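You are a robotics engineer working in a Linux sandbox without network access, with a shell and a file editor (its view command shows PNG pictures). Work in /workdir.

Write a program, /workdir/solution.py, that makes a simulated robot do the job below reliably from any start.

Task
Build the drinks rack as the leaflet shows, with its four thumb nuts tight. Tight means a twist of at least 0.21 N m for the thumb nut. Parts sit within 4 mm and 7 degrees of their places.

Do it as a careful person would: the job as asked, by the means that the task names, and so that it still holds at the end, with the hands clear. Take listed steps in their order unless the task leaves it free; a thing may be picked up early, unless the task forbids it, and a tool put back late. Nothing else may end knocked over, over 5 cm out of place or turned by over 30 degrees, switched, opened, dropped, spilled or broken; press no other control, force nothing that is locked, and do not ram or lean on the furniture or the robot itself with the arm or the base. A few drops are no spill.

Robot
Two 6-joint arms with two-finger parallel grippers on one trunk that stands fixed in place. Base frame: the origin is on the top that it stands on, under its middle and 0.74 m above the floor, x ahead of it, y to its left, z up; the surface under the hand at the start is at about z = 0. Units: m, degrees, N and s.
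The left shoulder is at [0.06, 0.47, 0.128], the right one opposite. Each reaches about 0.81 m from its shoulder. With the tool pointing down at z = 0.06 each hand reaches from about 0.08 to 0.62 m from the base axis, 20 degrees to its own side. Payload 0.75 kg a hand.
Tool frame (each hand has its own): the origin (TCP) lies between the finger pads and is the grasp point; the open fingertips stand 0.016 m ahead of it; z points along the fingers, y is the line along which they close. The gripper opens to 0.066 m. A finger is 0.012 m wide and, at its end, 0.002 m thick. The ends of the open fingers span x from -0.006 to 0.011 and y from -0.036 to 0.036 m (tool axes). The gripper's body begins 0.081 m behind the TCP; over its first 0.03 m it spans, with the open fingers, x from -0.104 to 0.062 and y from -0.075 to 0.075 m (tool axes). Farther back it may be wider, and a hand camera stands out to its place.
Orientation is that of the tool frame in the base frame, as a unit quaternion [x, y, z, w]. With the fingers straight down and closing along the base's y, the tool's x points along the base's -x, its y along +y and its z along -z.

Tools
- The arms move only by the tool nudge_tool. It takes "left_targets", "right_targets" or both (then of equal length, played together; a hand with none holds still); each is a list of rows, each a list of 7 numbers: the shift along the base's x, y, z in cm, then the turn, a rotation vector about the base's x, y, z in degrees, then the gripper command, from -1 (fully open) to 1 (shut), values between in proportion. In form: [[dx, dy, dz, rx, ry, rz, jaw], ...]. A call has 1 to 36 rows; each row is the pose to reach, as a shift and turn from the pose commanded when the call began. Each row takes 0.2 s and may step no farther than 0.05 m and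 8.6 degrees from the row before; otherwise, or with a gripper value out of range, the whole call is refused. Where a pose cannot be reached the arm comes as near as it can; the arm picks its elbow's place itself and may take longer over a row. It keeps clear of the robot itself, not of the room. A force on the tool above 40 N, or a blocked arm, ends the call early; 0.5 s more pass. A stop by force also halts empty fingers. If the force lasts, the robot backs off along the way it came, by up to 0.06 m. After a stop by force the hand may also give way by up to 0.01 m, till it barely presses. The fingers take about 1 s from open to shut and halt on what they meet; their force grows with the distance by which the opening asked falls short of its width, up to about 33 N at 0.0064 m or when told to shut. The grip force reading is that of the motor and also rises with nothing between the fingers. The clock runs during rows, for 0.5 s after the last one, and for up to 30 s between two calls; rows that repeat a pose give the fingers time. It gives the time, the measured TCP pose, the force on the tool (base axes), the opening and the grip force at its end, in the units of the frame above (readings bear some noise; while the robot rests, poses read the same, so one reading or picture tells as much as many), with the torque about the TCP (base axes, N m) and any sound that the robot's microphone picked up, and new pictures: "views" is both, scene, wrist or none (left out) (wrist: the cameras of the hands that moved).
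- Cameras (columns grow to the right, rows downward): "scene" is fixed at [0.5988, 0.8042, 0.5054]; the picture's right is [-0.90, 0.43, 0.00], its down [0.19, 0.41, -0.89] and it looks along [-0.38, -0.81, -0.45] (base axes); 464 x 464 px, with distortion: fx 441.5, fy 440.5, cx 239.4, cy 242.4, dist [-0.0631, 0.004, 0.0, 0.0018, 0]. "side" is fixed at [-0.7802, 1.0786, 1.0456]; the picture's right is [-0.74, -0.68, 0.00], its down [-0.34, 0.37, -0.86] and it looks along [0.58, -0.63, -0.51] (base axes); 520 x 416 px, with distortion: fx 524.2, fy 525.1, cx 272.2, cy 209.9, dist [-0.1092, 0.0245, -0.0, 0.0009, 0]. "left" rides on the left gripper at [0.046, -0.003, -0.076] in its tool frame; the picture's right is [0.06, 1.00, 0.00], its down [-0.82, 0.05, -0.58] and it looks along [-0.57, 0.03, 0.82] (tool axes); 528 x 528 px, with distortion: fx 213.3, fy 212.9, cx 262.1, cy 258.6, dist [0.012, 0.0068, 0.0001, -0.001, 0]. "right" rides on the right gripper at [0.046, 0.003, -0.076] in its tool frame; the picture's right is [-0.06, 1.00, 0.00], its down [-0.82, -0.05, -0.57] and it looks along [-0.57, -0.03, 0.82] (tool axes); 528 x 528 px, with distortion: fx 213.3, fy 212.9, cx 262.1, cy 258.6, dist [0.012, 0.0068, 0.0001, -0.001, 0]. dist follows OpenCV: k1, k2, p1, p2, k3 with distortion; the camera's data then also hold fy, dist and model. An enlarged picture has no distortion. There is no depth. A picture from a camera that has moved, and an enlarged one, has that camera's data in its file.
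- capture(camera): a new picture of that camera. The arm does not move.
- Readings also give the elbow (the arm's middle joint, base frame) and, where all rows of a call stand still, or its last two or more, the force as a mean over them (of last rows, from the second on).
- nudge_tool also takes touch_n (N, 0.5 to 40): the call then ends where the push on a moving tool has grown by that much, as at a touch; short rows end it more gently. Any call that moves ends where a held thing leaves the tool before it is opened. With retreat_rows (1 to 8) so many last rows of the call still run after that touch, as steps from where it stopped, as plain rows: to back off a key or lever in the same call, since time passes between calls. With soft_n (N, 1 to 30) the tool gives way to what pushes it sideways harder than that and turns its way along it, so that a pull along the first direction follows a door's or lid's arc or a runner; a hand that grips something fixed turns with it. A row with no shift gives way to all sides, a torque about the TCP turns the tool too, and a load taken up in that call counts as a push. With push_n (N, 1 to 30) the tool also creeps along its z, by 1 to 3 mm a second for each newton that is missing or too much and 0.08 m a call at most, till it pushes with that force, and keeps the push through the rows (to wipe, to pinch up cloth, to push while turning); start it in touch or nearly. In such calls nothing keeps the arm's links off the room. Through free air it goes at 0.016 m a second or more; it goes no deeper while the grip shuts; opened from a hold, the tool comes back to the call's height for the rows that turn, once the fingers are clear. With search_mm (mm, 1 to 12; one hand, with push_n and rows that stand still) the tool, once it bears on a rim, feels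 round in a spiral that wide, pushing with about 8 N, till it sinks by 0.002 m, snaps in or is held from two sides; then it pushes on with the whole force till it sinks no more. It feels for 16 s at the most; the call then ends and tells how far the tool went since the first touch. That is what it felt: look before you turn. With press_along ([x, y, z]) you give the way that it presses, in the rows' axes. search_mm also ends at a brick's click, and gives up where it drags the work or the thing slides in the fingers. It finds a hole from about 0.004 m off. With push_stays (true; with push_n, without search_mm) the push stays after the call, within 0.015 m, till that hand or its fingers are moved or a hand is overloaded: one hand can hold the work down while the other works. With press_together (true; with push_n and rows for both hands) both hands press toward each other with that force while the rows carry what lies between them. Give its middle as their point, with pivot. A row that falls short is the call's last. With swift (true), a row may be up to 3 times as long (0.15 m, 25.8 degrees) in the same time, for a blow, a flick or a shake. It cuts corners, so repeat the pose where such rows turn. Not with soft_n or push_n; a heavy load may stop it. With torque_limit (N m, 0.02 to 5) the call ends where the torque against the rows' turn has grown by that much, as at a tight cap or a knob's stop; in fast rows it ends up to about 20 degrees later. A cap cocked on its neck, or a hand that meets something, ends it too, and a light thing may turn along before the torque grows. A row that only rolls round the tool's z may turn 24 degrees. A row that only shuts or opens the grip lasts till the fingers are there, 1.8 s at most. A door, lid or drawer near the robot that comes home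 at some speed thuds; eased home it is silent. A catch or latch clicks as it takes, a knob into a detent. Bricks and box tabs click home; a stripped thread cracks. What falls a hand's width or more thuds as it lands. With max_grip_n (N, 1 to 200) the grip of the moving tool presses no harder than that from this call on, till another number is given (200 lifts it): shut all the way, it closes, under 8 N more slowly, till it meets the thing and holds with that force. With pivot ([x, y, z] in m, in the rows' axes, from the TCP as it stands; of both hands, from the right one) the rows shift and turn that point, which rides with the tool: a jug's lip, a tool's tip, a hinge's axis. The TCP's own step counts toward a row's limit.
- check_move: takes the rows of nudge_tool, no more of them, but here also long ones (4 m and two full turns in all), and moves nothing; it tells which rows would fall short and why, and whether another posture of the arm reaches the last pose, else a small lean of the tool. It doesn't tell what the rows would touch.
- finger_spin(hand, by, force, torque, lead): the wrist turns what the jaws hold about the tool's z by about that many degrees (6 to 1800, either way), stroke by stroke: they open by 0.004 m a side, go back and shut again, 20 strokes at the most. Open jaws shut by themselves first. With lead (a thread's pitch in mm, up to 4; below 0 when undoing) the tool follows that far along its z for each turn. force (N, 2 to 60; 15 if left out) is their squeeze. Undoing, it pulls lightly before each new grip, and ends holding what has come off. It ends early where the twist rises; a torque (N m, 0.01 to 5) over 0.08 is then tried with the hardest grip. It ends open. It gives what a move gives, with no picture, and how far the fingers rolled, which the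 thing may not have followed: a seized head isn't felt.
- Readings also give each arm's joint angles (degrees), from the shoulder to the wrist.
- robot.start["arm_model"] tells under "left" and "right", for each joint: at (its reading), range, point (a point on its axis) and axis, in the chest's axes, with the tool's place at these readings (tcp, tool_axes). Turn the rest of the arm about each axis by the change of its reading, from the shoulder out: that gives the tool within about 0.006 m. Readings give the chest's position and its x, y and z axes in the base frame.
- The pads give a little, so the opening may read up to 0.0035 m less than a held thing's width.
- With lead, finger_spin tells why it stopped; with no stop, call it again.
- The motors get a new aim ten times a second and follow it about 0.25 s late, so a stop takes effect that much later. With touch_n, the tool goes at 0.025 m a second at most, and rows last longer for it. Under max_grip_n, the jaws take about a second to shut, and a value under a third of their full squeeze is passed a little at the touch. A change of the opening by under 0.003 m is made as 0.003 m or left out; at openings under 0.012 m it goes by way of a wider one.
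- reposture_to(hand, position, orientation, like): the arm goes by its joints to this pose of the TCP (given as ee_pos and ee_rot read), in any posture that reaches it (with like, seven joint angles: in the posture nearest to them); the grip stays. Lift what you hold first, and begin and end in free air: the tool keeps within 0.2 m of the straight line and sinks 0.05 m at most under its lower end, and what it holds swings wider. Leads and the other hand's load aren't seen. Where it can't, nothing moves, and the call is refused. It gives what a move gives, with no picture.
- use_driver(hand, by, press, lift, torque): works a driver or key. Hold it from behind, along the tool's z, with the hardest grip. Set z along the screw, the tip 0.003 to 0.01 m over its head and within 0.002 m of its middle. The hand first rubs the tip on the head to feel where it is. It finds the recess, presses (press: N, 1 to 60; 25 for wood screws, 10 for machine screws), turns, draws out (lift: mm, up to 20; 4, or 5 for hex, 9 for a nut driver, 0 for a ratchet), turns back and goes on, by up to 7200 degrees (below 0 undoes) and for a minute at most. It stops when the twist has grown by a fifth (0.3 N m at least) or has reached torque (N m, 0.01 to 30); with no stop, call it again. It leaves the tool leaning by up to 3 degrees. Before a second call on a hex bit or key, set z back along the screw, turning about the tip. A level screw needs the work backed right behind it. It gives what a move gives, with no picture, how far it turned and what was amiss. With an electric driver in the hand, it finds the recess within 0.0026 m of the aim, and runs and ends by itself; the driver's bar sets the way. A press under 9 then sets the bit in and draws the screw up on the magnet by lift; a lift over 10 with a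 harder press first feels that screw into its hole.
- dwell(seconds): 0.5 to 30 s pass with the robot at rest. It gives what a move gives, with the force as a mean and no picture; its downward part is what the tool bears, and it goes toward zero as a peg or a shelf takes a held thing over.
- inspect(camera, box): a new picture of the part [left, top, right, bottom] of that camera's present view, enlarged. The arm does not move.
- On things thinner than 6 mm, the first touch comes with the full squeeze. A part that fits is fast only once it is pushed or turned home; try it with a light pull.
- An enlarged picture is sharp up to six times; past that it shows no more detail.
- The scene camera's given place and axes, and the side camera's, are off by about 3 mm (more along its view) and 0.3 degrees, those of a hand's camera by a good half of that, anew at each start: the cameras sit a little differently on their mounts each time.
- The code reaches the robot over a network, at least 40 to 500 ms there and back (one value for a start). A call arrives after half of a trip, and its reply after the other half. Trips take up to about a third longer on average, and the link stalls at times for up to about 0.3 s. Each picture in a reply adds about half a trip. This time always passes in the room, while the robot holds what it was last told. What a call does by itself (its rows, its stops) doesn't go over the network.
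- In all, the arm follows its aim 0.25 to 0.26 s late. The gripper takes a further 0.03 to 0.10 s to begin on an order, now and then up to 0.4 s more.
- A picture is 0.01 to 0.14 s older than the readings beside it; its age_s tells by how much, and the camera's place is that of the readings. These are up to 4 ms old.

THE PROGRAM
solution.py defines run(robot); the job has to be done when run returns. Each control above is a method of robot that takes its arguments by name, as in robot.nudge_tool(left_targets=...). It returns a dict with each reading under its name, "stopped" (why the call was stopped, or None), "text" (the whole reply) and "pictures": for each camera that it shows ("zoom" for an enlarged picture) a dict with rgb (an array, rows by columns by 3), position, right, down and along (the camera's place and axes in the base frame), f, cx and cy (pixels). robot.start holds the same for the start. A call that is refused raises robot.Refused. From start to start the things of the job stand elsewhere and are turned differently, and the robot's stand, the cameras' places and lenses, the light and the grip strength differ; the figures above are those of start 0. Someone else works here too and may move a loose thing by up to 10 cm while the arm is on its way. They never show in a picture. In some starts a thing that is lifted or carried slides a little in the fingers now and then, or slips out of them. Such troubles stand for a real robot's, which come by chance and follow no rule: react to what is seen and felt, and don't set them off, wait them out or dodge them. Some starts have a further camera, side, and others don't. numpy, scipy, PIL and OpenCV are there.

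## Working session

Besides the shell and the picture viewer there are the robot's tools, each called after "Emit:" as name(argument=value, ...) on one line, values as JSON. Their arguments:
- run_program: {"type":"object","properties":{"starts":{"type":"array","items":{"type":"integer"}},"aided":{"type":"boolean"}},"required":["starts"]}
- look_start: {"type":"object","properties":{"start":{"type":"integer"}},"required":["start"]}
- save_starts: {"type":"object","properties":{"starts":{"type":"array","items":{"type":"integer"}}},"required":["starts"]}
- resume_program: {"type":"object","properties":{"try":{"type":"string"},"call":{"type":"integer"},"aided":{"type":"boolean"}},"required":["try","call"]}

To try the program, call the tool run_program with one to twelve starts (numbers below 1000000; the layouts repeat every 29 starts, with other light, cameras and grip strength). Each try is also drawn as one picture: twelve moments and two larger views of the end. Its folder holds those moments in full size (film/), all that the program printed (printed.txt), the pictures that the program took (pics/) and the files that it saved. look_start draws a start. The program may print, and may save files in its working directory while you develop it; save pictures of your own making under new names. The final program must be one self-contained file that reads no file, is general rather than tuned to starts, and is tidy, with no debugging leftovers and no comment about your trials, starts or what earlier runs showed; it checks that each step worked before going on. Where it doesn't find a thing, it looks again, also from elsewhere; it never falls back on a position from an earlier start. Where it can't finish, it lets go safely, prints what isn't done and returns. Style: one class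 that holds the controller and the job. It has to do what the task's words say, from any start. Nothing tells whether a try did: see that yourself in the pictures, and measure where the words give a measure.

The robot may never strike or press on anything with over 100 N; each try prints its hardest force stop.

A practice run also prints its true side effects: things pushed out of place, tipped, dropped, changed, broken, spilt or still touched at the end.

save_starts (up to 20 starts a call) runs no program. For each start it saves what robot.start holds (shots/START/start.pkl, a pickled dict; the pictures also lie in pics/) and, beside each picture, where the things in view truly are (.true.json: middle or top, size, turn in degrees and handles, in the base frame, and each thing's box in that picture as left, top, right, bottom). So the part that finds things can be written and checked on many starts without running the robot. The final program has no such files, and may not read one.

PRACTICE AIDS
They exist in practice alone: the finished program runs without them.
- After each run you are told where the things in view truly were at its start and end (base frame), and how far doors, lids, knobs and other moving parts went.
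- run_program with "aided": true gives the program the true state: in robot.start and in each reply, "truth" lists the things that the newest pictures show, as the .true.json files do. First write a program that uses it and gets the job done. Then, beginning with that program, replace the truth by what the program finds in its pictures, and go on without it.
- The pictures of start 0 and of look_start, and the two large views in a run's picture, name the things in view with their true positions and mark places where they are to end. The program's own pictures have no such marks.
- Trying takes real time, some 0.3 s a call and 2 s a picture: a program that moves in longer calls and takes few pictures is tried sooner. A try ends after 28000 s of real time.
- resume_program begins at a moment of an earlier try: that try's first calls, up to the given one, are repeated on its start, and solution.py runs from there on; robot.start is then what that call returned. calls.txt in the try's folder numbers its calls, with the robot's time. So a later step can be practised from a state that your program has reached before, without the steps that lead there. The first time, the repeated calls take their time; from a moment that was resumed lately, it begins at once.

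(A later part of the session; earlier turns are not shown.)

```bash
cd /workdir/dev; cat skills.py job.py
```

```text
from search import *
U = np.array([1000] * 3 + [1 / DEG] * 3)

# Doubt on a part's pose between the pads, and what is added to it because the part may slide there.
GRIPPED = np.array([1 * MM, .35 * MM, 1.3 * MM, .6 * DEG, 1.7 * DEG, .9 * DEG])
SLIDING = np.array([3 * MM, .1 * MM, 4 * MM, .15 * DEG, 5 * DEG, .15 * DEG])
SEATED = doubts(1, 1, 1.5, 1.5)
# Tool poses from which the left hand (and, mirrored, the right) looks over the table: place, yaw and tilt.
LOOKOUTS = (((.34, .38, .32), 0, 0), ((.29, .14, .30), -30, 5), ((.36, .12, .26), -90, 10), ((.20, .10, .30), -70, 0),
            ((.24, .24, .30), -160, -5), ((.22, .28, .32), 0, -10), ((.44, .30, .27), -10, 5), ((.34, .44, .30), 70, 0))
SIGHT = spin(1, -12 * DEG)[:, 2]
# Flat parts show badly to the hand that holds them, so the other hand looks at their face: its axis.
FACES = dict(divider=1, sign=0, deck=2)
# A wrist stroke on a nut: its sweep, its step for each row, the rise in torque that ends it,
# and how far from the wrist's axis the nut lies toward the middle of the pads.
RUN_DOWN = Record(sweep=290 * DEG, step=11 * DEG, torque=.08, shift=2 * MM)
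PULL_TIGHT = Record(sweep=66 * DEG, step=2 * DEG, torque=.27, shift=4 * MM)


class Skills(Search):
    def travel(self, arm, q):
        """Takes the arm to the posture q through free air."""
        if arm.lost or arm.aim is None:
            self.reposture(arm, arm.q)
        corners = None if q is None else self.route(arm, q)
        if corners is None:
            raise RuntimeError('there is no clear way')
        path, step = [arm.q], .04 if self.held(arm) is None else .028
        for corner in corners:
            path += self.between(path[-1], corner, step)
        if not self.follow(arm, path[1:-1] + [q + share * (path[-2] - q) for share in (.4, .12, 0)]):
            raise RuntimeError('the arm was stopped on its way')

    def park(self, arm):
        q = self.posture(arm, pose(arm.shoulder + (.24, -.03 * np.sign(arm.shoulder[1]), .19), pointing(0, 0)))
        if np.abs(q - arm.q).max() > .1:
            self.travel(arm, q)

    def glide(self, arm, T, step=.008, **options):
        """Takes the tool straight to T, or leaned as little as it takes to get there."""
        T = self.eased(arm, T)
        path = None if T is None else self.line(arm, self.where(arm), T, step)
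        if path is None:
            raise RuntimeError('a place is out of reach')
        return self.follow(arm, path, **options)

    def miss(self, arm, T, point):
        """How far a point (in the tool's frame) and the tool's axes are from where they are with the tool at T."""
        now = self.where(arm)
        return np.r_[apply(now, point) - apply(T, point), turn_of(now @ inverse(T))]

    def line_up(self, arm, T, back, point, within=.7 * MM, turned=.8 * DEG):
        """Nears T from the side of back in short steps, so that no joint turns round, until it ends in line."""
        for attempt in range(3):
            for distance in (.015, .010, .005, 0)[attempt == 0:]:
                self.glide(arm, pose(distance * back) @ T)
            miss = self.miss(arm, self.eased(arm, T), point)
            self.log('  lined up', miss * U)
            if np.linalg.norm(np.cross(miss[:3], back)) < within and np.linalg.norm(miss[3:]) < turned:
                return

    def set_fingers(self, arm, opening):
        arm.opening = float(np.clip(opening, 0, FULL_OPEN))
        self.follow(arm, [arm.q] * 6, free=False)

    # ------------------------------------------------------------ looking

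    def go_and_see(self, arm, targets, distance, tilts=(0, 20, 40), face=np.zeros(3)):
        """Takes a free hand to where its camera has the best sight of some things or points, and of a face."""
        centre = np.mean([(t if isinstance(t, np.ndarray) else self.corners(t)).mean(0) for t in targets], 0)
        room, choices = self.obstacles(arm), []
        for yaw, tilt, away in product(range(0, 360, 20), tilts, (distance, distance * 1.3)):
            axes = pointing(yaw * DEG, tilt * DEG)
            T = pose(centre - axes @ (away * SIGHT + arm.mount[:3, 3]), axes)
            q = self.posture(arm, T, 3 * DEG)
            if q is not None and self.clearance(arm, q, room, FULL_OPEN) > .03:
                sight = sum(self.seen(arm, T, target) for target in targets) + abs(axes @ SIGHT @ face)
                choices.append((sight - away - .02 * np.abs(q - arm.q).sum(), q))
        for _, q in sorted(choices, key=lambda choice: -choice[0])[:3]:
            if self.route(arm, q) is not None:
                arm.opening = FULL_OPEN
                self.travel(arm, q)
                return True
        return False

    def nearest_arm(self, point):
        return self.left if point[1] > 0 else self.right

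    def survey(self, wanted, thorough=False):
        """Looks from one place after another, until the wanted things are known."""
        def found():
            return all(self.known(thing) for thing in wanted)

        for thing, distance in product(wanted, (.24, .34)):
            if thing.T is None and thing.last is not None:
                arm = self.nearest_arm(thing.last)
                ring = np.array([thing.last * [1, 1, 0] + spin(2, a) @ (.07, 0, .01) for a in np.arange(8) * np.pi / 4])
                self.park(self.other(arm))
                if self.go_and_see(arm, [ring], distance):
                    self.look_round(arm)
        for jitter, arm in product((0, 1), self.arms):
            side = np.sign(arm.shoulder[1])
            for k, (place, yaw, tilt) in enumerate(LOOKOUTS):
                if found() and not (thorough and not jitter and k < 5):
                    break
                T = pose(np.multiply(place, (1, side, 1)), pointing((side * yaw + 35 * jitter) * DEG, tilt * DEG))
                q = self.posture(arm, T)
                self.park(self.other(arm))
                if q is not None and self.clearance(arm, q, self.obstacles(arm), FULL_OPEN) > .015:
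                    arm.opening = FULL_OPEN
                    self.travel(arm, q)
                    self.look_round(arm)
        if not found():
            raise RuntimeError('not found: ' + ', '.join(thing.kind for thing in wanted if not self.known(thing)))

    def gauge(self, arm, thing, view=None):
        """Measures how a thing sits in the fingers, where it may have slid down."""
        if view is None:
            view = self.photograph(arm, self.corners(thing), .02)
        self.loosen(thing, SLIDING, pose(PAD))
        down = -self.where(arm)[2, :3] * [1, 0, 1]
        slid = [pose(down * length) @ thing.T for length in (.007, .014, .021) if thing.kind not in ('nut', 'deck')]
        self.measure(view, thing, slid)
        self.log('check', thing)
        self.log('  in hand', untwist(thing.T @ arm.grip.T, PAD) * U)

    def surroundings(self, parent, slot):
        """Points round a place on the rack."""
        if np.abs(slot[:2, 3]).max() < MM:
            return apply(self.where(parent), np.array([(*at, z) for at in CORNERS for z in (46, 90, 130)]) * MM)
        ticks = (-.05, 0, .05)
        return apply(self.where(parent), np.clip(slot[:3, 3] + list(product(ticks, ticks, (.008,))),
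                                                 parent.shape.low, parent.shape.high))

    def take_aim(self, eye, arm, thing, parent, near):
        """Measures a held thing and the part of the rack that it goes into."""
        if parent is not None and thing is not self.deck:
            self.measure(self.photograph(arm, near, .03), parent, count=40)
        if eye is arm:
            self.gauge(arm, thing)
            return
        view = self.photograph(eye, np.r_[near, self.corners(thing)], .02)
        self.measure(view, parent, count=40)
        for post in self.things:
            if thing is self.deck and post.kind == 'post':
                self.measure(view, post)
        self.gauge(arm, thing, view)
        self.measure(self.photograph(arm, self.corners(thing), .02), thing)
        self.log('  in hand 2', untwist(thing.T @ arm.grip.T, PAD) * U)

    # ------------------------------------------------------------ handling

    def locate(self, arm, thing):
        """Measures a thing that is about to be taken; drops it from what is known if it isn't there."""
        self.loosen(thing, doubts(2.5, .2, .3, 4) if thing.parent is None else doubts(.4, .1, .3, .3))
        view = self.photograph(arm, self.corners(thing), .03)
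        if thing.parent is not None:
            self.measure(view, thing.parent, count=40)
        if not self.measure(view, thing, least=.5):
            self.lose(thing)
            raise RuntimeError(f'the {thing.kind} is not where it was')
        self.log('check', thing)

    def pick(self, arm, thing, grip):
        T, room = self.where(thing) @ grip.T, self.obstacles(arm, both=False)
        arm.opening, arm.grip = FULL_OPEN, grip
        for back in ((-15, 0, -70), (0, 0, -70), (15, 0, -60), (0, 0, -45), (0, 0, -30)):
            above = self.eased(arm, T @ pose(np.array(back) * MM))
            q = None if above is None else self.posture(arm, above)
            if q is not None and self.clearance(arm, q, room, FULL_OPEN) > 4 * MM:
                break
        self.travel(arm, q)
        self.locate(arm, thing)
        T = self.where(thing) @ grip.T
        arm.opening = self.fits(arm, T, grip, self.obstacles(arm, [thing], both=False)) or grip.width + .01
        self.glide(arm, T @ pose((0, 0, -.028)))
        if thing.parent is None:
            self.locate(arm, thing)
            T = self.where(thing) @ grip.T
        self.line_up(arm, T @ pose((0, 0, -.006)), -T[:3, 2], PAD, within=1.2 * MM, turned=1.5 * DEG)
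        self.glide(arm, T, free=False)
        self.set_fingers(arm, 0)
        self.log('  gripped', arm.width, arm.squeeze, self.miss(arm, T, PAD) * U)
        if not self.holds(arm):
            raise RuntimeError(f'the fingers missed the {thing.kind}')
        off = untwist(inverse(self.where(arm)) @ T, PAD) * [1, 0, 1, 0, 1, 0]
        thing.origin = thing.parent, thing.T
        self.believe(thing, twist(off, PAD) @ inverse(grip.T), GRIPPED, arm, pose(PAD))
        self.glide(arm, raised(T, DEPTH[thing.kind]), .006, free=False)
        self.glide(arm, raised(T, DEPTH[thing.kind] + .025), .012)
        if thing.kind not in ('divider', 'sign'):
            self.gauge(arm, thing)

    def let_go(self, arm):
        self.set_fingers(arm, max(arm.opening, arm.width + .013))
        self.glide(arm, self.where(arm) @ pose((0, 0, -.03)), free=False)
        self.glide(arm, self.where(arm) @ pose((0, 0, -.035)), .015, free=False)

    def put(self, arm, thing, parent, slot):
        """Sets a held thing into its slot on parent, or down on the table, and lets go of it."""
        depth, eye, drift = DEPTH[thing.kind], arm, np.zeros(3)
        near = None if parent is None else self.surroundings(parent, slot)
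        fine = (.4 * MM, .2 * DEG) if thing is self.deck else (.7 * MM, 1 * DEG)

        def tool(height):
            return pose(drift + height * UP) @ self.where(parent) @ slot @ inverse(thing.T)

        def miss():
            return self.miss(arm, tool(0), thing.T[:3, 3])

        hover = self.eased(arm, tool(depth + .028))
        self.travel(arm, None if hover is None else self.posture(arm, hover))
        for attempt in range(5):
            if eye is arm and parent is not None and (thing.kind in FACES or attempt == 2):
                face = self.where(thing)[:3, FACES[thing.kind]] if thing.kind in FACES else np.zeros(3)
                distance = .12 + .45 * np.ptp(self.corners(thing), axis=0).max()
                if self.go_and_see(self.other(arm), [thing, near], distance, (25, 38, 50), face):
                    eye = self.other(arm)
            self.take_aim(eye, arm, thing, parent, near)
            if eye is not arm:
                self.glide(arm, tool(depth + .018))
                self.take_aim(eye, arm, thing, parent, near)
            if parent is not None:
                self.line_up(arm, tool(depth + .004), UP, thing.T[:3, 3], *fine)
            for push in (None, -5 * UP):
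                self.glide(arm, tool(max(depth - .007, 0)), .004, free=False, push=push)
                self.log('  entered', miss() * U, self.reply[arm.name + '_ft_force'])
                if miss()[2] < depth - .003:
                    self.glide(arm, tool(0), .005, push=-4 * UP)
                    self.log('  seated', miss() * U, self.reply[arm.name + '_ft_force'])
                    break
            self.take_aim(eye, arm, thing, parent, near)
            self.log('  short', miss() * U)
            if miss()[2] < .003:
                break
            drift = np.clip(drift + miss()[:3], -1.5 * MM, 1.5 * MM) * [1, 1, 0] * (attempt % 2 == 0)
            self.glide(arm, tool(depth + .028), free=False)
        else:
            raise RuntimeError(f'the {thing.kind} does not go in')
        self.believe(thing, slot, SEATED, parent)
        self.let_go(arm)
        self.confirm(thing, eye)

    def confirm(self, thing, eye=None):
        """Makes sure that a thing sits where it is believed to; looks from elsewhere before it says otherwise."""
        parent, slot, seen = thing.parent, thing.T, None
        for distance in (None, .15, .22)[eye is None:]:
            self.believe(thing, slot, SEATED, parent)
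            if distance is not None:
                eye = self.nearest_arm(self.where(thing)[:3, 3])
                self.park(self.other(eye))
                if not self.go_and_see(eye, [thing], distance):
                    continue
            view = self.photograph(eye, self.corners(thing), .03)
            if parent is not None:
                self.measure(view, parent, count=40)
            if self.measure(view, thing):
                off, seen = untwist(inverse(slot) @ thing.T, (thing.shape.low + thing.shape.high) / 2), thing.T
                self.log('check', thing)
                self.log('  placed', off * U)
                if parent is None or max(np.hypot(*off[:2]), off[2]) < 3.2 * MM and np.linalg.norm(off[3:]) < 6 * DEG:
                    return
        if seen is None:
            self.lose(thing)
        else:
            self.believe(thing, seen, SEATED, parent)
        raise RuntimeError(f'the {thing.kind} does not sit in its place')

    # ------------------------------------------------------------ nuts

    def roll(self, arm, angle, step=20 * DEG, **options):
        """Turns the wrist alone until it reads angle. False if it was stopped."""
        aim = self.resting_aim(arm)
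        angles = np.linspace(aim[5], angle, int(np.ceil(abs(angle - aim[5]) / step)) + 1)
        return self.play(arm, [np.r_[aim[:5], a] for a in angles], **options)

    def wrench(self, arm, nut, stroke):
        """One stroke on a nut that is on its stud, beginning and ending with open fingers. True if the twist rose."""
        self.roll(arm, -stroke.sweep / 2)
        self.loosen(self.base, doubts(.4, 0, 0, .1))
        self.loosen(nut, doubts(.4, 1, .5, 0))
        if not self.measure(self.photograph(arm, self.corners(nut), .02), nut, least=.4):
            raise RuntimeError('a nut is not on its stud')
        seat = apply(self.where(self.deck), np.r_[nut.T[:2, 3], FLOOR * MM])
        axes = pointing(np.arctan2(*(seat - arm.shoulder)[1::-1]), 0) @ spin(2, -stroke.sweep / 2)
        T = pose(seat + .0125 * UP - axes @ (stroke.shift, 0, PAD[2]), axes)
        for _ in range(3):
            miss = self.miss(arm, T, PAD)
            if np.abs(miss[:3]).max() < 1.3 * MM:
                break
            self.glide(arm, T, free=miss[2] > -.003)
        self.set_fingers(arm, 0)
        self.log('  SCREW height', round(nut.T[2, 3] * 1000 - FLOOR, 2), 'miss', self.miss(arm, T, PAD) * U, arm.width)
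        rose = self.holds(arm) and not self.roll(arm, stroke.sweep / 2, stroke.step, torque_limit=stroke.torque)
        self.log('    roll', round(arm.q[5] / DEG + stroke.sweep / 2 / DEG, 1), self.miss(arm, T, PAD)[:3] * 1000, arm.width, self.reply[arm.name + '_ft_torque'])
        rose = rose and 'torque' in arm.stop
        self.set_fingers(arm, NUT_WIDTH + .013)
        return rose

    def tighten(self, arm, nut):
        """Runs a nut down its stud and pulls it tight."""
        snug = False
        for _ in range(16):
            stroke = PULL_TIGHT if snug else RUN_DOWN
            snug = self.wrench(arm, nut, stroke)
            if snug and stroke is PULL_TIGHT:
                self.let_go(arm)
                return
        raise RuntimeError('a nut does not get tight')
from skills import *


class Job(Skills):
    def __init__(self, robot):
        self.wake_up(robot)
        self.furnish()
        self.troubles = (RuntimeError, robot.Refused)
        self.base, self.deck, self.tray, self.leaflet = map(self.new_thing, ('base', 'deck', 'tray', 'leaflet'))
        for kind, places in (('divider', TRAY_DIVIDERS), ('post', TRAY_POSTS), ('sign', [(0, 0)])):
            for at in places:
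                self.new_thing(kind, pose(np.r_[at, 8] * MM), doubts(.5, .1, .3, .5), self.tray)
        for kind in TAG_COLOURS + ('nut',) * 4:
            self.new_thing(kind)
        self.write_steps()

    # ------------------------------------------------------------ the job

    def write_steps(self):
        base, deck = self.base, self.deck
        steps = ([(kind, base, (*at, FLOOR)) for kind, at in zip(TAG_COLOURS[:3], TAG_SLOTS)]
                 + [('divider', base, (*at, FLOOR)) for at in DIVIDER_SLOTS]
                 + [('post', base, (*at, FLOOR)) for at in CORNERS]
                 + [('deck', base, (0, 0, 153))]
                 + [('nut', deck, (*at, FLOOR + 6)) for at in CORNERS]
                 + [('sign', deck, (*SIGN_SLOT, FLOOR))]
                 + [('divider', deck, (*at, FLOOR)) for at in DIVIDER_SLOTS]
                 + [(kind, deck, (*at, FLOOR)) for kind, at in zip(TAG_COLOURS[3:], TAG_SLOTS)])
        self.steps = [Record(kind=kind, parent=parent, slot=pose(np.array(at) * MM), thing=None, done=False)
                      for kind, parent, at in steps]

    def goals(self, step):
        turns = TURNS.get(step.kind, 2)
        return [self.where(step.parent) @ step.slot @ pose(axes=spin(2, 2 * np.pi * k / turns)) for k in range(turns)]

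    def fetch(self, step):
        """Takes a spare part to the step's place, or to a halt on its way there."""
        spare = [thing for thing in self.everything
                 if thing.kind == step.kind and not any(thing is other.thing for other in self.steps)]
        self.survey([step.parent] + spare)
        plans = [(self.plan(thing, self.goals(step)), thing) for thing in spare]
        plans = [(plan, thing) for plan, thing in plans if plan is not None]
        if not plans:
            raise RuntimeError(f'the {step.kind} is out of reach')
        plan, thing = min(plans, key=lambda entry: entry[0].cost)
        self.log('PLAN', thing.kind, plan.arm.name, 'tilt', plan.grip.tilt, round(plan.grip.width, 3), round(plan.cost, 1), plan.halt, self.where(thing)[:3, 3] * 1000, plan.place[:3, 3] * 1000)
        parent = None if plan.halt else step.parent
        slot = inverse(self.where(parent)) @ plan.place
        try:
            self.park(self.other(plan.arm))
            self.pick(plan.arm, thing, plan.grip)
            self.put(plan.arm, thing, parent, slot)
        except self.troubles:
            plan.grip.cost += .7
            raise
        if not plan.halt:
            step.thing, step.arm = thing, plan.arm

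    def carry_out(self, step):
        if step.thing is None:
            self.fetch(step)
        if step.thing is not None:
            if step.kind == 'nut':
                self.tighten(step.arm, step.thing)
            step.done = True

    def recover(self):
        """After a mishap: puts back what a hand holds, draws the hands back and doubts where the plates are."""
        for arm in self.arms:
            thing = self.held(arm)
            try:
                if thing is not None:
                    self.put(arm, thing, *thing.origin)
            except self.troubles as trouble:
                self.log('TROUBLE in recovery', trouble)
                if thing.parent is arm:
                    self.lose(thing)
            try:
                if self.clearance(arm, arm.q, self.obstacles(arm), arm.width) < .02 or arm.opening < .01:
                    self.let_go(arm)
            except self.troubles as trouble:
                self.log('TROUBLE in recovery', trouble)
                arm.lost = True
        for thing in (self.base, self.tray):
            if thing.T is not None:
                self.loosen(thing, doubts(2, 0, 0, 1))

    def build(self):
        """Goes through the leaflet's steps in order, trying each again until it has worked."""
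        surveyed = False
        for step in self.steps:
            for _ in range(8):
                if step.done:
                    break
                try:
                    if not surveyed:
                        surveyed = True
                        self.survey(self.everything, thorough=True)
                    self.carry_out(step)
                except self.troubles as trouble:
                    self.log('TROUBLE', trouble)
                    print(f'Trying again: {trouble}.')
                    self.recover()
            self.log('step')
            if not step.done:
                break
        for arm in self.arms:
            try:
                self.park(arm)
            except self.troubles as trouble:
                print(f'The {arm.name} hand stays where it is: {trouble}.')
        left = [f'{step.kind} on the {step.parent.kind}' for step in self.steps if not step.done]
        print('Not done: ' + ', '.join(left) + '.' if left else 'The rack is built.')
```

```bash
cd /workdir/dev; cat devlog.py build.py sim.py fake.py brief.sh slides.py tile.py; cat /tmp/tail.py; ls ../runs | tail -20
```

```text
"""Development logging mix-in."""
from job import *
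import pickle,time,os
from PIL import Image
np.set_printoptions(precision=2,suppress=True,linewidth=200)
U=np.array([1000]*3+[1/DEG]*3)
def draw(view,*edges):
    im=(255*(view.rgb/255.)**.7).astype(np.uint8).copy()
    for e in edges:
        for k,u in enumerate(getattr(e,'at',e.pixels)):
            ok=hasattr(e,'found') and e.found[k]
            cv2.circle(im,tuple(np.round(u*16).astype(int).tolist()),14,(0,255,0) if ok else (255,0,0),-1,cv2.LINE_AA,4)
    return im
class Log:
    out=None; npic=0; save_fits=True
    def say(s,*a):
        if s.out is None: s.out=open('out.txt','w',buffering=1)
        print(f"{s.reply['time_s']:6.1f} #{getattr(s.robot,'calls',0)}",*a,file=s.out)
    def log(s,what,*a):
        if what=='picture': a[0].rgb=a[1]['rgb']
        elif what=='measure':
            view,thing,fit=a
            if not hasattr(view,'n'): s.npic+=1; view.n=s.npic; view.edges=[]
            view.edges.append(fit.edge)
            if fit.count>=12:
                s.say(f'  pic{view.n}',view.arm.name,thing.kind,f'score {fit.score:.2f} n {fit.count} surprise {fit.surprise:.1f}',fit.step*U,'' if fit.good else 'REJECT')
            if s.save_fits: Image.fromarray(draw(view,*view.edges)).save(f'fit{view.n:03d}.jpg',quality=88)
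        elif what=='reply':
            arm,r=a
            extra=[l for l in r['text'].split('\n') if l and not l.startswith(('time_s','left_','right_','chest','left joints','right joints','stopped in')) and 'joints allow' not in l]
            if r['stopped'] or extra: s.say('  REPLY',arm.name,r['stopped'],extra)
            th=s.held(arm) if hasattr(s,'held') else None
            if th is not None and getattr(s,'watch',0):
                tr=[t for t in s.robot.r.inspect(camera=arm.name,box=[100,20,428,348]).get('truth',[]) if th.kind in t['name']]; s.robot.calls+=1
                T=s.where(arm); c=apply(s.where(th),(th.shape.low+th.shape.high)/2)
                if tr:
                    t=min(tr,key=lambda t:np.linalg.norm(np.array(t['centre'])-c)); s.say('     true in hand',apply(inverse(T),t['centre'])*1000,'tilt',t['tilt'],'w',arm.width,'z',round(t['centre'][2]*1000))
        elif what=='check':
            th=a[0]; T=s.where(th); c=apply(T,(th.shape.low+th.shape.high)/2)
            tr=[t for t in getattr(s.robot,'truth',[]) if th.kind in t['name']]
            if tr:
                t=min(tr,key=lambda t:np.linalg.norm(np.array(t['centre'])-c))
                s.say('  TRUTH',th.kind,'est-true',(c-t['centre'])*1000,'yaw',round((np.degrees(np.arctan2(T[1,0],T[0,0]))-t['yaw']+45)%90-45,1),'tilt',round(np.degrees(np.arccos(min(1,T[2,2]))),1),t.get('tilt'))
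        elif what=='step': s.save()
        elif what=='trail':
            arm,q,d=a
            if getattr(s,'verbose',0): s.say('  trail',arm.name,untwist(links(arm.q)[6]@inverse(links(q)[6]),links(q)[6][:3,3])*U,d,arm.trail[:,1]/DEG)
        else: s.say(what,*a)

class Spy:
    """Passes calls on to the robot and keeps the newest truth."""
    def __init__(s,robot): s.r=robot; s.start=robot.start; s.Refused=robot.Refused; s.truth=robot.start.get('truth',[]); s.calls=0
    def __getattr__(s,name):
        f=getattr(s.r,name)
        def call(**k):
            r=f(**k); s.calls+=1
            if name=='inspect' and 'truth' in r: s.truth=r['truth']
            return r
        return call
def _save(s):
    n=s.robot.calls+getattr(s,'offset',0); s.say('SAVED',n)
    pickle.dump({k:v for k,v in vars(s).items() if k not in('robot','out','grips','troubles')}|{'reply':{k:v for k,v in s.reply.items() if k!='pictures'}},open(f'state{n}.pkl','wb'))
def _load(s,path):
    vars(s).update(pickle.load(open(path,'rb'))); s.offset=int(path.split('state')[-1][:-4])
    for t in s.everything: t.shape=SHAPES[t.kind]
Log.save=_save; Log.restore=_load
def resumed(cls,robot,path):
    s=cls.__new__(cls); s.robot=Spy(robot); s.restore(path); s.troubles=(RuntimeError,robot.Refused); s.grips={k:grips_for(k) for k in DEPTH}
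    return s
"""build.py final|debug [tail-file] : joins the modules into /workdir/solution.py"""
import sys,re,os
D='/workdir/dev/'; mode=sys.argv[1]; out=os.environ.get('OUT','/workdir/solution.py')
tops,bodies=[],[]
for m in 'geom shapes sight core plan search skills job'.split():
    s=open(D+m+'.py').read(); s=re.sub(r'^from (geom|shapes|sight|core|plan|search|skills) import \*\n','',s,flags=re.M)
    s=re.sub(r'^U = .*\n','',s,flags=re.M)
    k=re.search(r'^class \w+(\(\w+\))?:\n',s,flags=re.M)
    tops.append((s[:k.start()] if k else s).strip('\n'))
    if k: bodies.append(s[k.end():].strip('\n'))
init=re.match(r'(.*?)\n\n(?=    # ---)',bodies[-1],flags=re.S); bodies[-1]=bodies[-1][init.end():]; bodies.insert(0,init.group(1))
head=open(D+'head.txt').read()
text=head+'\n\n\n'.join(t for t in tops if t)+'\n\n\nclass RackBuilder:\n    """Keeps a picture of the table and of its own errors, and builds the rack step by step."""\n\n'+'\n\n'.join(bodies)+'\n'
if mode=='final':
    text=text.replace("    def log(self, *a):\n        pass\n\n","")
    text=re.sub(r'^ *self\.log\(.*\n','',text,flags=re.M)
    text=re.sub(r'^.*# LOG\n','',text,flags=re.M)
    text+='\n\ndef run(robot):\n    RackBuilder(robot).build()\n'
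else:
    text="import os; os.environ['OMP_NUM_THREADS']=os.environ['OPENBLAS_NUM_THREADS']='1'\n"+text+open(D+'devlog.py').read().replace('from job import *','import traceback')+'\nclass X(Log,RackBuilder): pass\ncv2.setNumThreads(1)\n'
    text+=open(sys.argv[2]).read() if len(sys.argv)>2 else '''def run(robot):
    s=X(Spy(robot))
    try: s.build()
    except Exception: s.say(traceback.format_exc()); s.save()
'''
open(out,'w').write(text)
"""Ideal kinematic stand-in, for smoke tests."""
import os; os.environ['OMP_NUM_THREADS']='1'
import sys,pickle,traceback
from devlog import *
import fake, job
from job import *
class Sim:
    class Refused(Exception): pass
    def __init__(s,k,nuts=((.23,.39),(.34,.42),(.15,.15),(.61,.23))):
        s.start=pickle.load(open(f'/workdir/shots/{k}/start.pkl','rb')); s.w=w=Planner(); w.wake_up(s); w.furnish()
        fake.populate(w,[t for t in fake.truth(k) if 'nut' not in t['name']])
        for p in nuts: w.new_thing('nut',pose((*p,0)))
        s.cmd={a.name:w.where(a) for a in w.arms}; s.t=0; s.hook=None
    def reply(s,stopped=None,text=''):
        r=dict(time_s=s.t,stopped=stopped,text=text)
        for a in s.w.arms:
            T=s.w.where(a); n=a.name
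            r|={n+'_ee_pos':T[:3,3].tolist(),n+'_ee_rot':Rotation.from_matrix(T[:3,:3]).as_quat().tolist(),n+'_gripper_width':a.width,n+'_finger_force':0.,n+'_ft_force':[0,0,0],n+'_ft_torque':[0,0,0]}
        return r
    def goto(s,a,T):
        q=joints_for(pose(-a.shoulder)@T); s.cmd[a.name]=T
        if q is None: return False
        a.q=q; return True
    def jaw(s,a,width):
        w=s.w; th=w.held(a); T=w.where(a)
        if th is not None and width>a.width+.001:
            P=w.where(th); th.parent=None
            if P[2,2]>.98:
                z=min((0,.008,.018,.153,.171,.177),key=lambda z:abs(z-P[2,3])); P=pose((P[0,3],P[1,3],z),spin(2,np.arctan2(P[1,0],P[0,0])))
            th.T=P; th=None
        if th is None:
            if width<a.width:
                for t in w.things[::-1]:
                    if t.kind in DEPTH:
                        R=inverse(w.where(t))@T; p=apply(R,PAD)
                        for lo,hi in t.shape.boxes:
                            e=abs(R[:3,1])@(hi-lo) if t.kind!='nut' else .0283
                            if (p>lo-.003).all() and (p<hi+.003).all() and width<e<a.width+.002 and abs(R[:3,1]).max()>(.95 if t.kind!='nut' else 0):
                                t.T=inverse(T)@w.where(t); t.parent=a; a.width=e-.0011; return
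            a.width=width
    def nudge_tool(s,views,left_targets=None,right_targets=None,**k):
        a=s.w.left if left_targets else s.w.right; rows=left_targets or right_targets; T0=s.cmd[a.name]; ok=True
        assert len(rows)<=36
        if 'torque_limit' in k:
            s.n=getattr(s,'n',0)+1
            if s.n%4==3 or k['torque_limit']>.2: s.cmd[a.name]=s.w.where(a); return s.reply('torque')
        for r in rows:
            ok&=s.goto(a,pose(T0[:3,3]+np.array(r[:3])/100,turn(np.array(r[3:6])*DEG)@T0[:3,:3])); s.jaw(a,.033*(1-r[6])); s.t+=.2
            if s.hook and s.hook(a): return s.reply('left the tool')
        return s.reply(text='' if ok else 'out of reach')
    def reposture_to(s,hand,position,orientation,like):
        s.goto(getattr(s.w,hand),pose(position,Rotation.from_quat(orientation).as_matrix())); return s.reply()
    def dwell(s,seconds): return s.reply()
    def finger_spin(s,hand,**k):
        a=getattr(s.w,hand); th=s.w.held(a)
        if th is not None: s.goto(a,raised(s.w.where(a),.171-s.w.where(th)[2,3]))
        s.jaw(a,.037); return s.reply(text='the twist rose to 0.30 N m')
    def inspect(s,camera,box):
        w=s.w; a=getattr(w,camera); k=528/(box[2]-box[0]); f=a.lens.f*k; c=(a.lens.centre+.5-box[:2])*k-.5; C=w.camera(a)
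        n=352; u=(np.dstack(np.meshgrid(np.arange(n),np.arange(n))).reshape(-1,2)+.5)*528/n-.5
        d,col,who=cast(w.scene(a),rays(Record(f=f,centre=c),u),C[2,:3]); col[np.isnan(col[:,0])]=40; col[who<0]=140
        return dict(pictures=dict(zoom=dict(rgb=cv2.resize(col.reshape(n,n,3).astype(np.uint8),(528,528)),position=C[:3,3],right=C[:3,0],down=C[:3,1],along=C[:3,2],f=f,cx=c[0],cy=c[1])))
class X(Log,Job):
    save_fits=False
def make(k,**kw):
    os.makedirs(f'/workdir/tmp/sim{k}',exist_ok=True); os.chdir(f'/workdir/tmp/sim{k}'); r=Sim(k,**kw); s=X(Spy(r))
    for a in s.arms: a.trail*=0
    return r,s
if __name__=='__main__':
    r,s=make(int(sys.argv[1])); t0=time.time()
    s.build()
    print(time.time()-t0)
"""Offline stand-in: a layout from the saved truth, with an ideal robot."""
import pickle,json,glob
from plan import *
class R: pass
def truth(start):
    T={}
    for f in glob.glob(f'/workdir/shots/{start}/pics/*.true.json'):
        d=json.load(open(f)); d=d if isinstance(d,list) else d.get('things',d.get('truth'))
        for t in d: T[(t['name'],tuple(np.round(t['centre'],2)))]=t
    return list(T.values())
def populate(s,tr,sd=4):
    sg=[t for t in tr if 'sign' in t['name']][0]['centre']
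    s.base=s.new_thing('base',pose([sg[0]-.045,sg[1]+.325,0]),doubts(sd,.1,.03,1))
    s.tray=s.new_thing('tray',pose([sg[0],sg[1],0]),doubts(sd,.1,.03,1))
    s.leaflet=s.new_thing('leaflet',s.base.T@pose((.185,0,0),spin(1,30*DEG)),doubts(5,.5,.5,1))
    for k,P in(('divider',TRAY_DIVIDERS),('post',TRAY_POSTS),('sign',[(0,0)])):
        for p in P: s.new_thing(k,pose(np.r_[p,8]*MM),doubts(.5,.1,.3,.5),s.tray)
    for t in tr:
        c=np.array(t['centre'])*[1,1,0]
        if 'tag' in t['name']: s.new_thing(t['name'].split()[0],pose(c,spin(2,(t['yaw']+90)*DEG)),doubts(sd,.1,.1,3))
        if 'deck' in t['name']: s.deck=s.new_thing('deck',pose(c,spin(2,(t['yaw']+90)*DEG)),doubts(sd,.1,.1,2))
        if 'nut' in t['name']: s.new_thing('nut',pose(c),doubts(sd,.1,.1,1))
#!/bin/bash
grep -E "PLAN|GONE|placed|REPLY|Error|TROUBLE|SCREW|in hand False" $1/out.txt | grep -v "None \['[a-z]* joints allow[^']*'\]$" | cut -c1-${2:-170}
import re,sys,glob,numpy as np
for d in sys.argv[1:]:
    ev=[];kind=None;n=0;carry=0
    for l in open(d+'/out.txt'):
        m=re.match(r'\s*([\d.]+) #(\d+)\s+(.*)',l)
        if not m: continue
        t=float(m[1]); r=m[3]
        if r.startswith('PLAN'): kind=r.split()[1]; tilt=r.split()[4]
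        if r.startswith('gripped'): t0=t; last=np.zeros(6); n+=1; k=0
        if r.startswith('in hand') and not r.startswith('in hand 2'):
            v=np.array(re.search(r'\[(.*)\]',r)[1].split(),float); k+=1
            if np.linalg.norm((v-last)[:3])>5: ev.append(f'{kind}#{n} t={t0:.0f}+{t-t0:.0f} look{k} {np.round((v-last)[[0,2,4]],0)}')
            last=v
        if 'left the tool' in r: ev.append(f'{kind}#{n} t={t0:.0f}+{t-t0:.0f} OUT')
    print(d,n,'grips:','; '.join(ev))
import sys,numpy as np,cv2
from PIL import Image
def tile(files,out,cols=3,size=None):
    ims=[]
    for f in files:
        im=np.array(Image.open(f).convert('RGB')) if isinstance(f,str) else np.ascontiguousarray(f)
        if size: im=cv2.resize(im,(size,size*im.shape[0]//im.shape[1]),interpolation=cv2.INTER_AREA)
        if isinstance(f,str): cv2.putText(im,f.split('/')[-1][:-4],(4,im.shape[0]-8),0,0.5,(255,255,0),1)
        ims.append(im)
    H=max(i.shape[0] for i in ims);W=max(i.shape[1] for i in ims)
    rows=-(-len(ims)//cols); o=np.zeros((rows*H,cols*W,3),np.uint8)
    for k,i in enumerate(ims): o[k//cols*H:k//cols*H+i.shape[0],k%cols*W:k%cols*W+i.shape[1]]=i
    Image.fromarray(o).save(out)
if __name__=='__main__':
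    tile(sys.argv[3:],'/workdir/tmp/t.png',int(sys.argv[1]),int(sys.argv[2]) or None)
def run(robot):
    s=resumed(X,robot,'/workdir/runs/025_start9/state322.pkl')
    play=s.play
    def watched(arm,aims,**k):
        if s.held(arm) is None or len(aims)<20: return play(arm,aims,**k)
        for i in range(0,len(aims),4):
            try: ok=play(arm,aims[i:i+4],**k)
            finally:
                r=s.robot.capture(camera='scene'); Image.fromarray(r['pictures']['scene']['rgb']).save(f'w{i:02d}.png')
                s.say('W',i,s.where(arm)[:3,3]*1000,[(t['centre'],t['yaw'],t['tilt']) for t in r['truth'] if 'deck' in t['name']],s.reply['left_ft_force'])
        return ok
    s.play=watched
    try: s.carry_out(s.steps[9])
    except Exception: s.say(traceback.format_exc())
018_start9
019_start3
020_start3
021_start3
022_start3
023_start3
024_start3
025_start0
025_start1
025_start10
025_start11
025_start12
025_start13
025_start14
025_start2
025_start4
025_start6
025_start8
025_start9
026_start9
```

```bash
cd /workdir; ls; ls runs/025_start0 | head -20; ls runs/025_start0/film; grep -nE "PLAN|TROUBLE|SCREW|roll|REPLY|entered|seated|short|placed" runs/025_start0/out.txt | awk '/PLAN deck/{f=1} f' | cut -c1-190 | head -90
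```

```text
dev
pics
runs
shots
solution.py
start0
tmp
calls.txt
film
film.png
fit001.jpg
fit002.jpg
fit003.jpg
fit004.jpg
fit005.jpg
fit006.jpg
fit007.jpg
fit008.jpg
fit009.jpg
fit010.jpg
fit011.jpg
fit012.jpg
fit013.jpg
fit014.jpg
fit015.jpg
fit016.jpg
fit017.jpg
00_0s.png
01_37s.png
02_99s.png
03_148s.png
04_210s.png
05_339s.png
06_476s.png
07_724s.png
08_848s.png
09_993s.png
10_1225s.png
11_1423s.png
463: 438.1 #298 PLAN deck left tilt 30 0.012 2.2 False [357.99 231.94   0.06] [355.04 -63.2  153.01]
490: 491.2 #331   entered [-0.01  0.02  8.29  0.07  0.07  0.03] [5.0, -9.9, -1.9]
491: 492.9 #332   seated [-3.53 -1.22  2.3  -0.79  0.97 -0.37] [5.0, -8.3, 2.1]
501: 492.9 #334   short [-3.06 -0.84  1.21 -0.39  0.01 -0.16]
505: 498.9 #338   placed [-0.5  -0.41  0.59  0.11 -0.13 -0.12]
507: 498.9 #338 PLAN nut left tilt 0 0.028 0.7 False [326.05 379.91  -0.16] [409.62  81.22 177.98]
518: 535.0 #359   entered [-1.28 -0.42  1.6  -0.4   0.03 -0.45] [5.8, -6.7, 3.1]
519: 536.5 #360   seated [-0.48  0.01 -2.72  0.15  0.23 -0.29] [-5.3, 4.4, 0.5]
523: 536.5 #362   short [-1.46  0.59 -2.32 -0.27  0.44 -0.24]
526: 541.9 #366   placed [ 0.01  0.02 -1.38 -0.02 -0.19  0.32]
528: 551.0 #371   SCREW height 4.16 miss [-0.45 -0.49  0.22 -0.46 -0.11 -0.29] 0.0249
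529: 552.5 #372   REPLY left stopped in row 5 (left hand): the torque grew by the amount asked; the commanded pose is now the measured one []
530: 554.2 #373     roll 16.8 [-1.73 -0.44  0.3 ] 0.0249 [0.2, 0.3, -0.11]
532: 561.8 #378   SCREW height 4.31 miss [-0.14 -2.17  0.08  0.34  0.1   0.32] 0.0252
533: 569.7 #379     roll 64.4 [ 0.83 -1.56 -0.07] 0.0255 [-0.2, 0.32, 0.57]
535: 575.0 #383 TROUBLE a nut is not on its stud
537: 585.5 #390   SCREW height 4.21 miss [-2.13  0.36  0.37 -0.61 -0.33 -0.04] 0.0255
538: 586.9 #391   REPLY left stopped in row 4 (left hand): the torque grew by the amount asked; the commanded pose is now the measured one []
539: 588.6 #392     roll 5.1 [-2.4   2.63  0.28] 0.0252 [0.02, 0.03, -0.14]
541: 597.8 #399   SCREW height 4.59 miss [ 0.44  0.54  0.15  0.02 -0.   -0.08] 0.0258
542: 599.4 #400   REPLY left stopped in row 4 (left hand): the torque grew by the amount asked; the commanded pose is now the measured one []
543: 601.1 #401     roll 0.1 [ 0.52 -0.19  0.03] 0.0255 [0.16, 0.0, 0.04]
545: 608.1 #405 PLAN nut left tilt 0 0.028 0.0 False [141.12 149.17  -0.11] [301.26  81.92 177.79]
558: 645.8 #433   entered [ 0.51 -1.53 10.65 -1.45 -0.78 -0.03] [1.2, -1.5, 14.5]
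559: 647.8 #434   entered [-0.03  0.63  8.56 -0.77 -0.49  0.29] [0.4, -0.1, 16.5]
563: 647.8 #436   short [-0.49  1.33  8.34 -1.01 -0.62  0.31]
568: 655.4 #443   entered [ 0.79 -0.83 10.23 -1.36 -0.93  0.45] [1.8, -3.0, 12.2]
569: 657.2 #444   entered [-1.    1.25  7.96 -0.67 -0.38 -0.06] [-0.8, 2.8, 17.7]
573: 657.2 #446   short [-1.58  1.85  8.13 -0.66 -0.3  -0.  ]
578: 665.0 #453   entered [ 0.92 -1.29  9.48 -1.14 -0.59  0.09] [2.0, -1.7, 14.5]
579: 666.9 #454   entered [ 0.52 -1.39  8.08 -1.14 -0.59  0.08] [0.9, -1.5, 18.9]
583: 666.9 #456   short [ 0.28 -0.94  8.33 -1.13 -0.57  0.09]
589: 678.4 #467   entered [ 0.59 -1.39 10.21 -1.05 -0.36 -0.15] [-0.2, -0.5, 13.7]
590: 680.3 #468   entered [ 0.47 -1.79  8.37 -1.31 -0.36  0.1 ] [0.4, 0.0, 16.6]
594: 680.3 #470   short [ 0.09 -1.17  8.2  -1.27 -0.46  0.08]
601: 695.5 #485   entered [ 0.45 -1.79 10.03 -1.43 -0.79  0.08] [1.5, -1.7, 15.7]
602: 697.4 #486   entered [ 0.16  0.46  8.05 -0.8  -0.35 -0.07] [0.3, -0.5, 19.2]
606: 697.4 #488   short [-0.38  0.97  8.27 -0.81 -0.31 -0.08]
607: 699.9 #489 TROUBLE the nut does not go in
610: 710.0 #492   entered [ 0.51 -0.59 -0.15 -0.04 -0.12  0.04] [-0.9, 0.4, 1.3]
611: 711.5 #493   seated [-1.39  3.55 -0.1   0.78  0.25 -0.57] [0.8, -1.6, -1.2]
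614: 711.5 #494   short [-1.93  4.07  0.02  1.06  0.5  -0.64]
616: 716.5 #498   placed [-0.11  0.48 -0.27 -0.38 -0.12  0.23]
617: 716.5 #498 PLAN nut left tilt 0 0.028 0.0 False [140.01 148.22  -0.95] [302.53  78.59 177.87]
629: 746.2 #521   entered [ 0.43 -1.25 10.53 -1.28 -0.6  -0.04] [0.4, -0.2, 12.6]
630: 748.1 #522   entered [ 0.79 -1.54  8.24 -1.26 -0.77  0.12] [0.2, 1.4, 17.1]
634: 748.1 #524   short [ 0.31 -0.7   8.38 -0.75 -0.72  0.1 ]
641: 763.2 #539   entered [ 0.54  0.29 10.91 -0.98 -0.89  0.32] [2.4, -3.7, 7.9]
642: 765.1 #540   entered [ 0.59  0.24  8.13 -0.85 -0.55  0.32] [-0.8, 2.6, 15.7]
646: 765.1 #542   short [-0.13  1.12  8.51 -0.48 -0.47  0.25]
651: 772.8 #549   entered [ 0.38 -0.   10.39 -0.92 -0.7   0.06] [2.5, -4.2, 8.4]
652: 774.7 #550   entered [ 0.75 -0.73  9.07 -1.01 -0.62 -0.1 ] [-0.1, -0.2, 16.5]
656: 774.7 #552   short [ 0.24  0.53  9.12 -0.41 -0.49 -0.03]
662: 786.4 #563   entered [ 1.29 -1.47 10.15 -1.3  -0.84 -0.06] [1.1, -2.0, 16.1]
663: 788.2 #564   entered [ 0.06 -0.02  8.81 -0.92 -0.56  0.1 ] [1.0, -1.4, 16.7]
667: 788.2 #566   short [-0.43  1.02  8.74 -0.4  -0.46  0.03]
673: 799.6 #577   entered [ 1.08 -1.4   9.54 -1.17 -0.55 -0.03] [0.2, -1.9, 15.6]
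674: 801.5 #578   entered [ 0.38 -1.14  8.37 -1.01 -0.53 -0.03] [0.6, 0.7, 17.1]
678: 801.5 #580   short [-0.16 -0.12  8.52 -0.56 -0.54 -0.02]
679: 804.0 #581 TROUBLE the nut does not go in
682: 814.4 #584   entered [-0.05 -0.27 -0.27  0.25  0.02 -0.11] [-0.4, 0.1, 7.3]
683: 815.8 #585   seated [ 0.04  0.26 -0.19  0.09 -0.01  0.14] [1.2, -1.9, 0.8]
686: 815.8 #586   short [-0.49  1.1  -0.26  0.24  0.08  0.07]
688: 820.9 #590   placed [-0.05  0.63 -0.1  -0.6   0.46  0.24]
689: 820.9 #590 PLAN nut left tilt 0 0.028 0.0 False [139.59 148.84  -1.19] [302.83  77.82 177.85]
701: 850.6 #613   entered [ 0.78 -0.45 10.37 -1.07 -0.78 -0.37] [2.8, -3.7, 7.9]
702: 852.5 #614   entered [ 0.24 -0.51  8.69 -0.95 -0.46  0.03] [-1.0, 3.6, 15.9]
706: 852.5 #616   short [-0.15 -0.2   8.77 -0.78 -0.35 -0.11]
711: 860.3 #623   entered [ 0.93 -1.2  10.55 -1.54 -0.55 -0.16] [-0.1, 0.1, 10.4]
712: 862.2 #624   entered [ 0.01 -0.11  8.42 -1.03 -0.49  0.09] [0.3, 0.0, 19.0]
716: 862.2 #626   short [-0.4  -0.01  8.55 -0.9  -0.42  0.01]
723: 878.0 #641   entered [ 0.76 -0.74 10.03 -1.34 -0.64  0.07] [1.2, -2.4, 13.3]
724: 879.9 #642   entered [-0.37 -0.06  8.39 -0.86 -0.32  0.32] [0.6, 0.6, 18.2]
728: 879.9 #644   short [-0.41  0.16  8.72 -0.81 -0.26  0.19]
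733: 888.2 #651   entered [-0.27 -0.41 10.59 -1.28 -0.76 -0.32] [2.4, -3.4, 8.6]
734: 890.0 #652   entered [-0.09  0.45  8.54 -0.88 -0.29  0.04] [0.2, -1.0, 17.4]
738: 890.0 #654   short [-0.52  0.67  8.87 -0.68 -0.1  -0.06]
743: 897.8 #661   entered [ 1.18 -1.67 10.13 -1.36 -0.79  0.28] [2.3, -1.4, 15.5]
744: 899.7 #662   entered [ 0.21  0.14  9.3  -0.82 -0.62  0.28] [-0.2, 0.9, 16.4]
748: 899.7 #664   short [-0.14  0.18  9.43 -0.74 -0.55  0.21]
749: 902.2 #665 TROUBLE the nut does not go in
752: 912.6 #668   entered [ 0.85 -0.05 -0.04  0.12 -0.18  0.72] [-0.5, 0.4, 5.2]
753: 914.0 #669   seated [ 0.4  -0.12  0.11 -0.28 -0.1   0.14] [1.3, -4.2, 1.1]
756: 914.0 #670   short [-0.07  1.32  0.61  0.2  -0.16  0.06]
758: 919.1 #674   placed [ 0.05  0.55 -0.29 -0.06 -0.78  0.6 ]
759: 919.1 #674 PLAN nut left tilt 0 0.028 0.0 False [226.41 382.66  -0.02] [302.89  77.38 177.84]
770: 947.3 #693   entered [ 1.45 -1.71  9.73 -1.42 -0.96  0.19] [0.8, -0.4, 14.2]
771: 949.2 #694   entered [ 0.01 -0.17  9.51 -1.06 -0.6   0.08] [0.3, 1.8, 17.4]
775: 949.2 #696   short [-0.4   0.14  9.39 -0.93 -0.57 -0.03]
780: 957.3 #703   entered [ 0.47 -0.94 10.3  -1.22 -0.79  0.04] [1.5, -2.6, 10.6]
```

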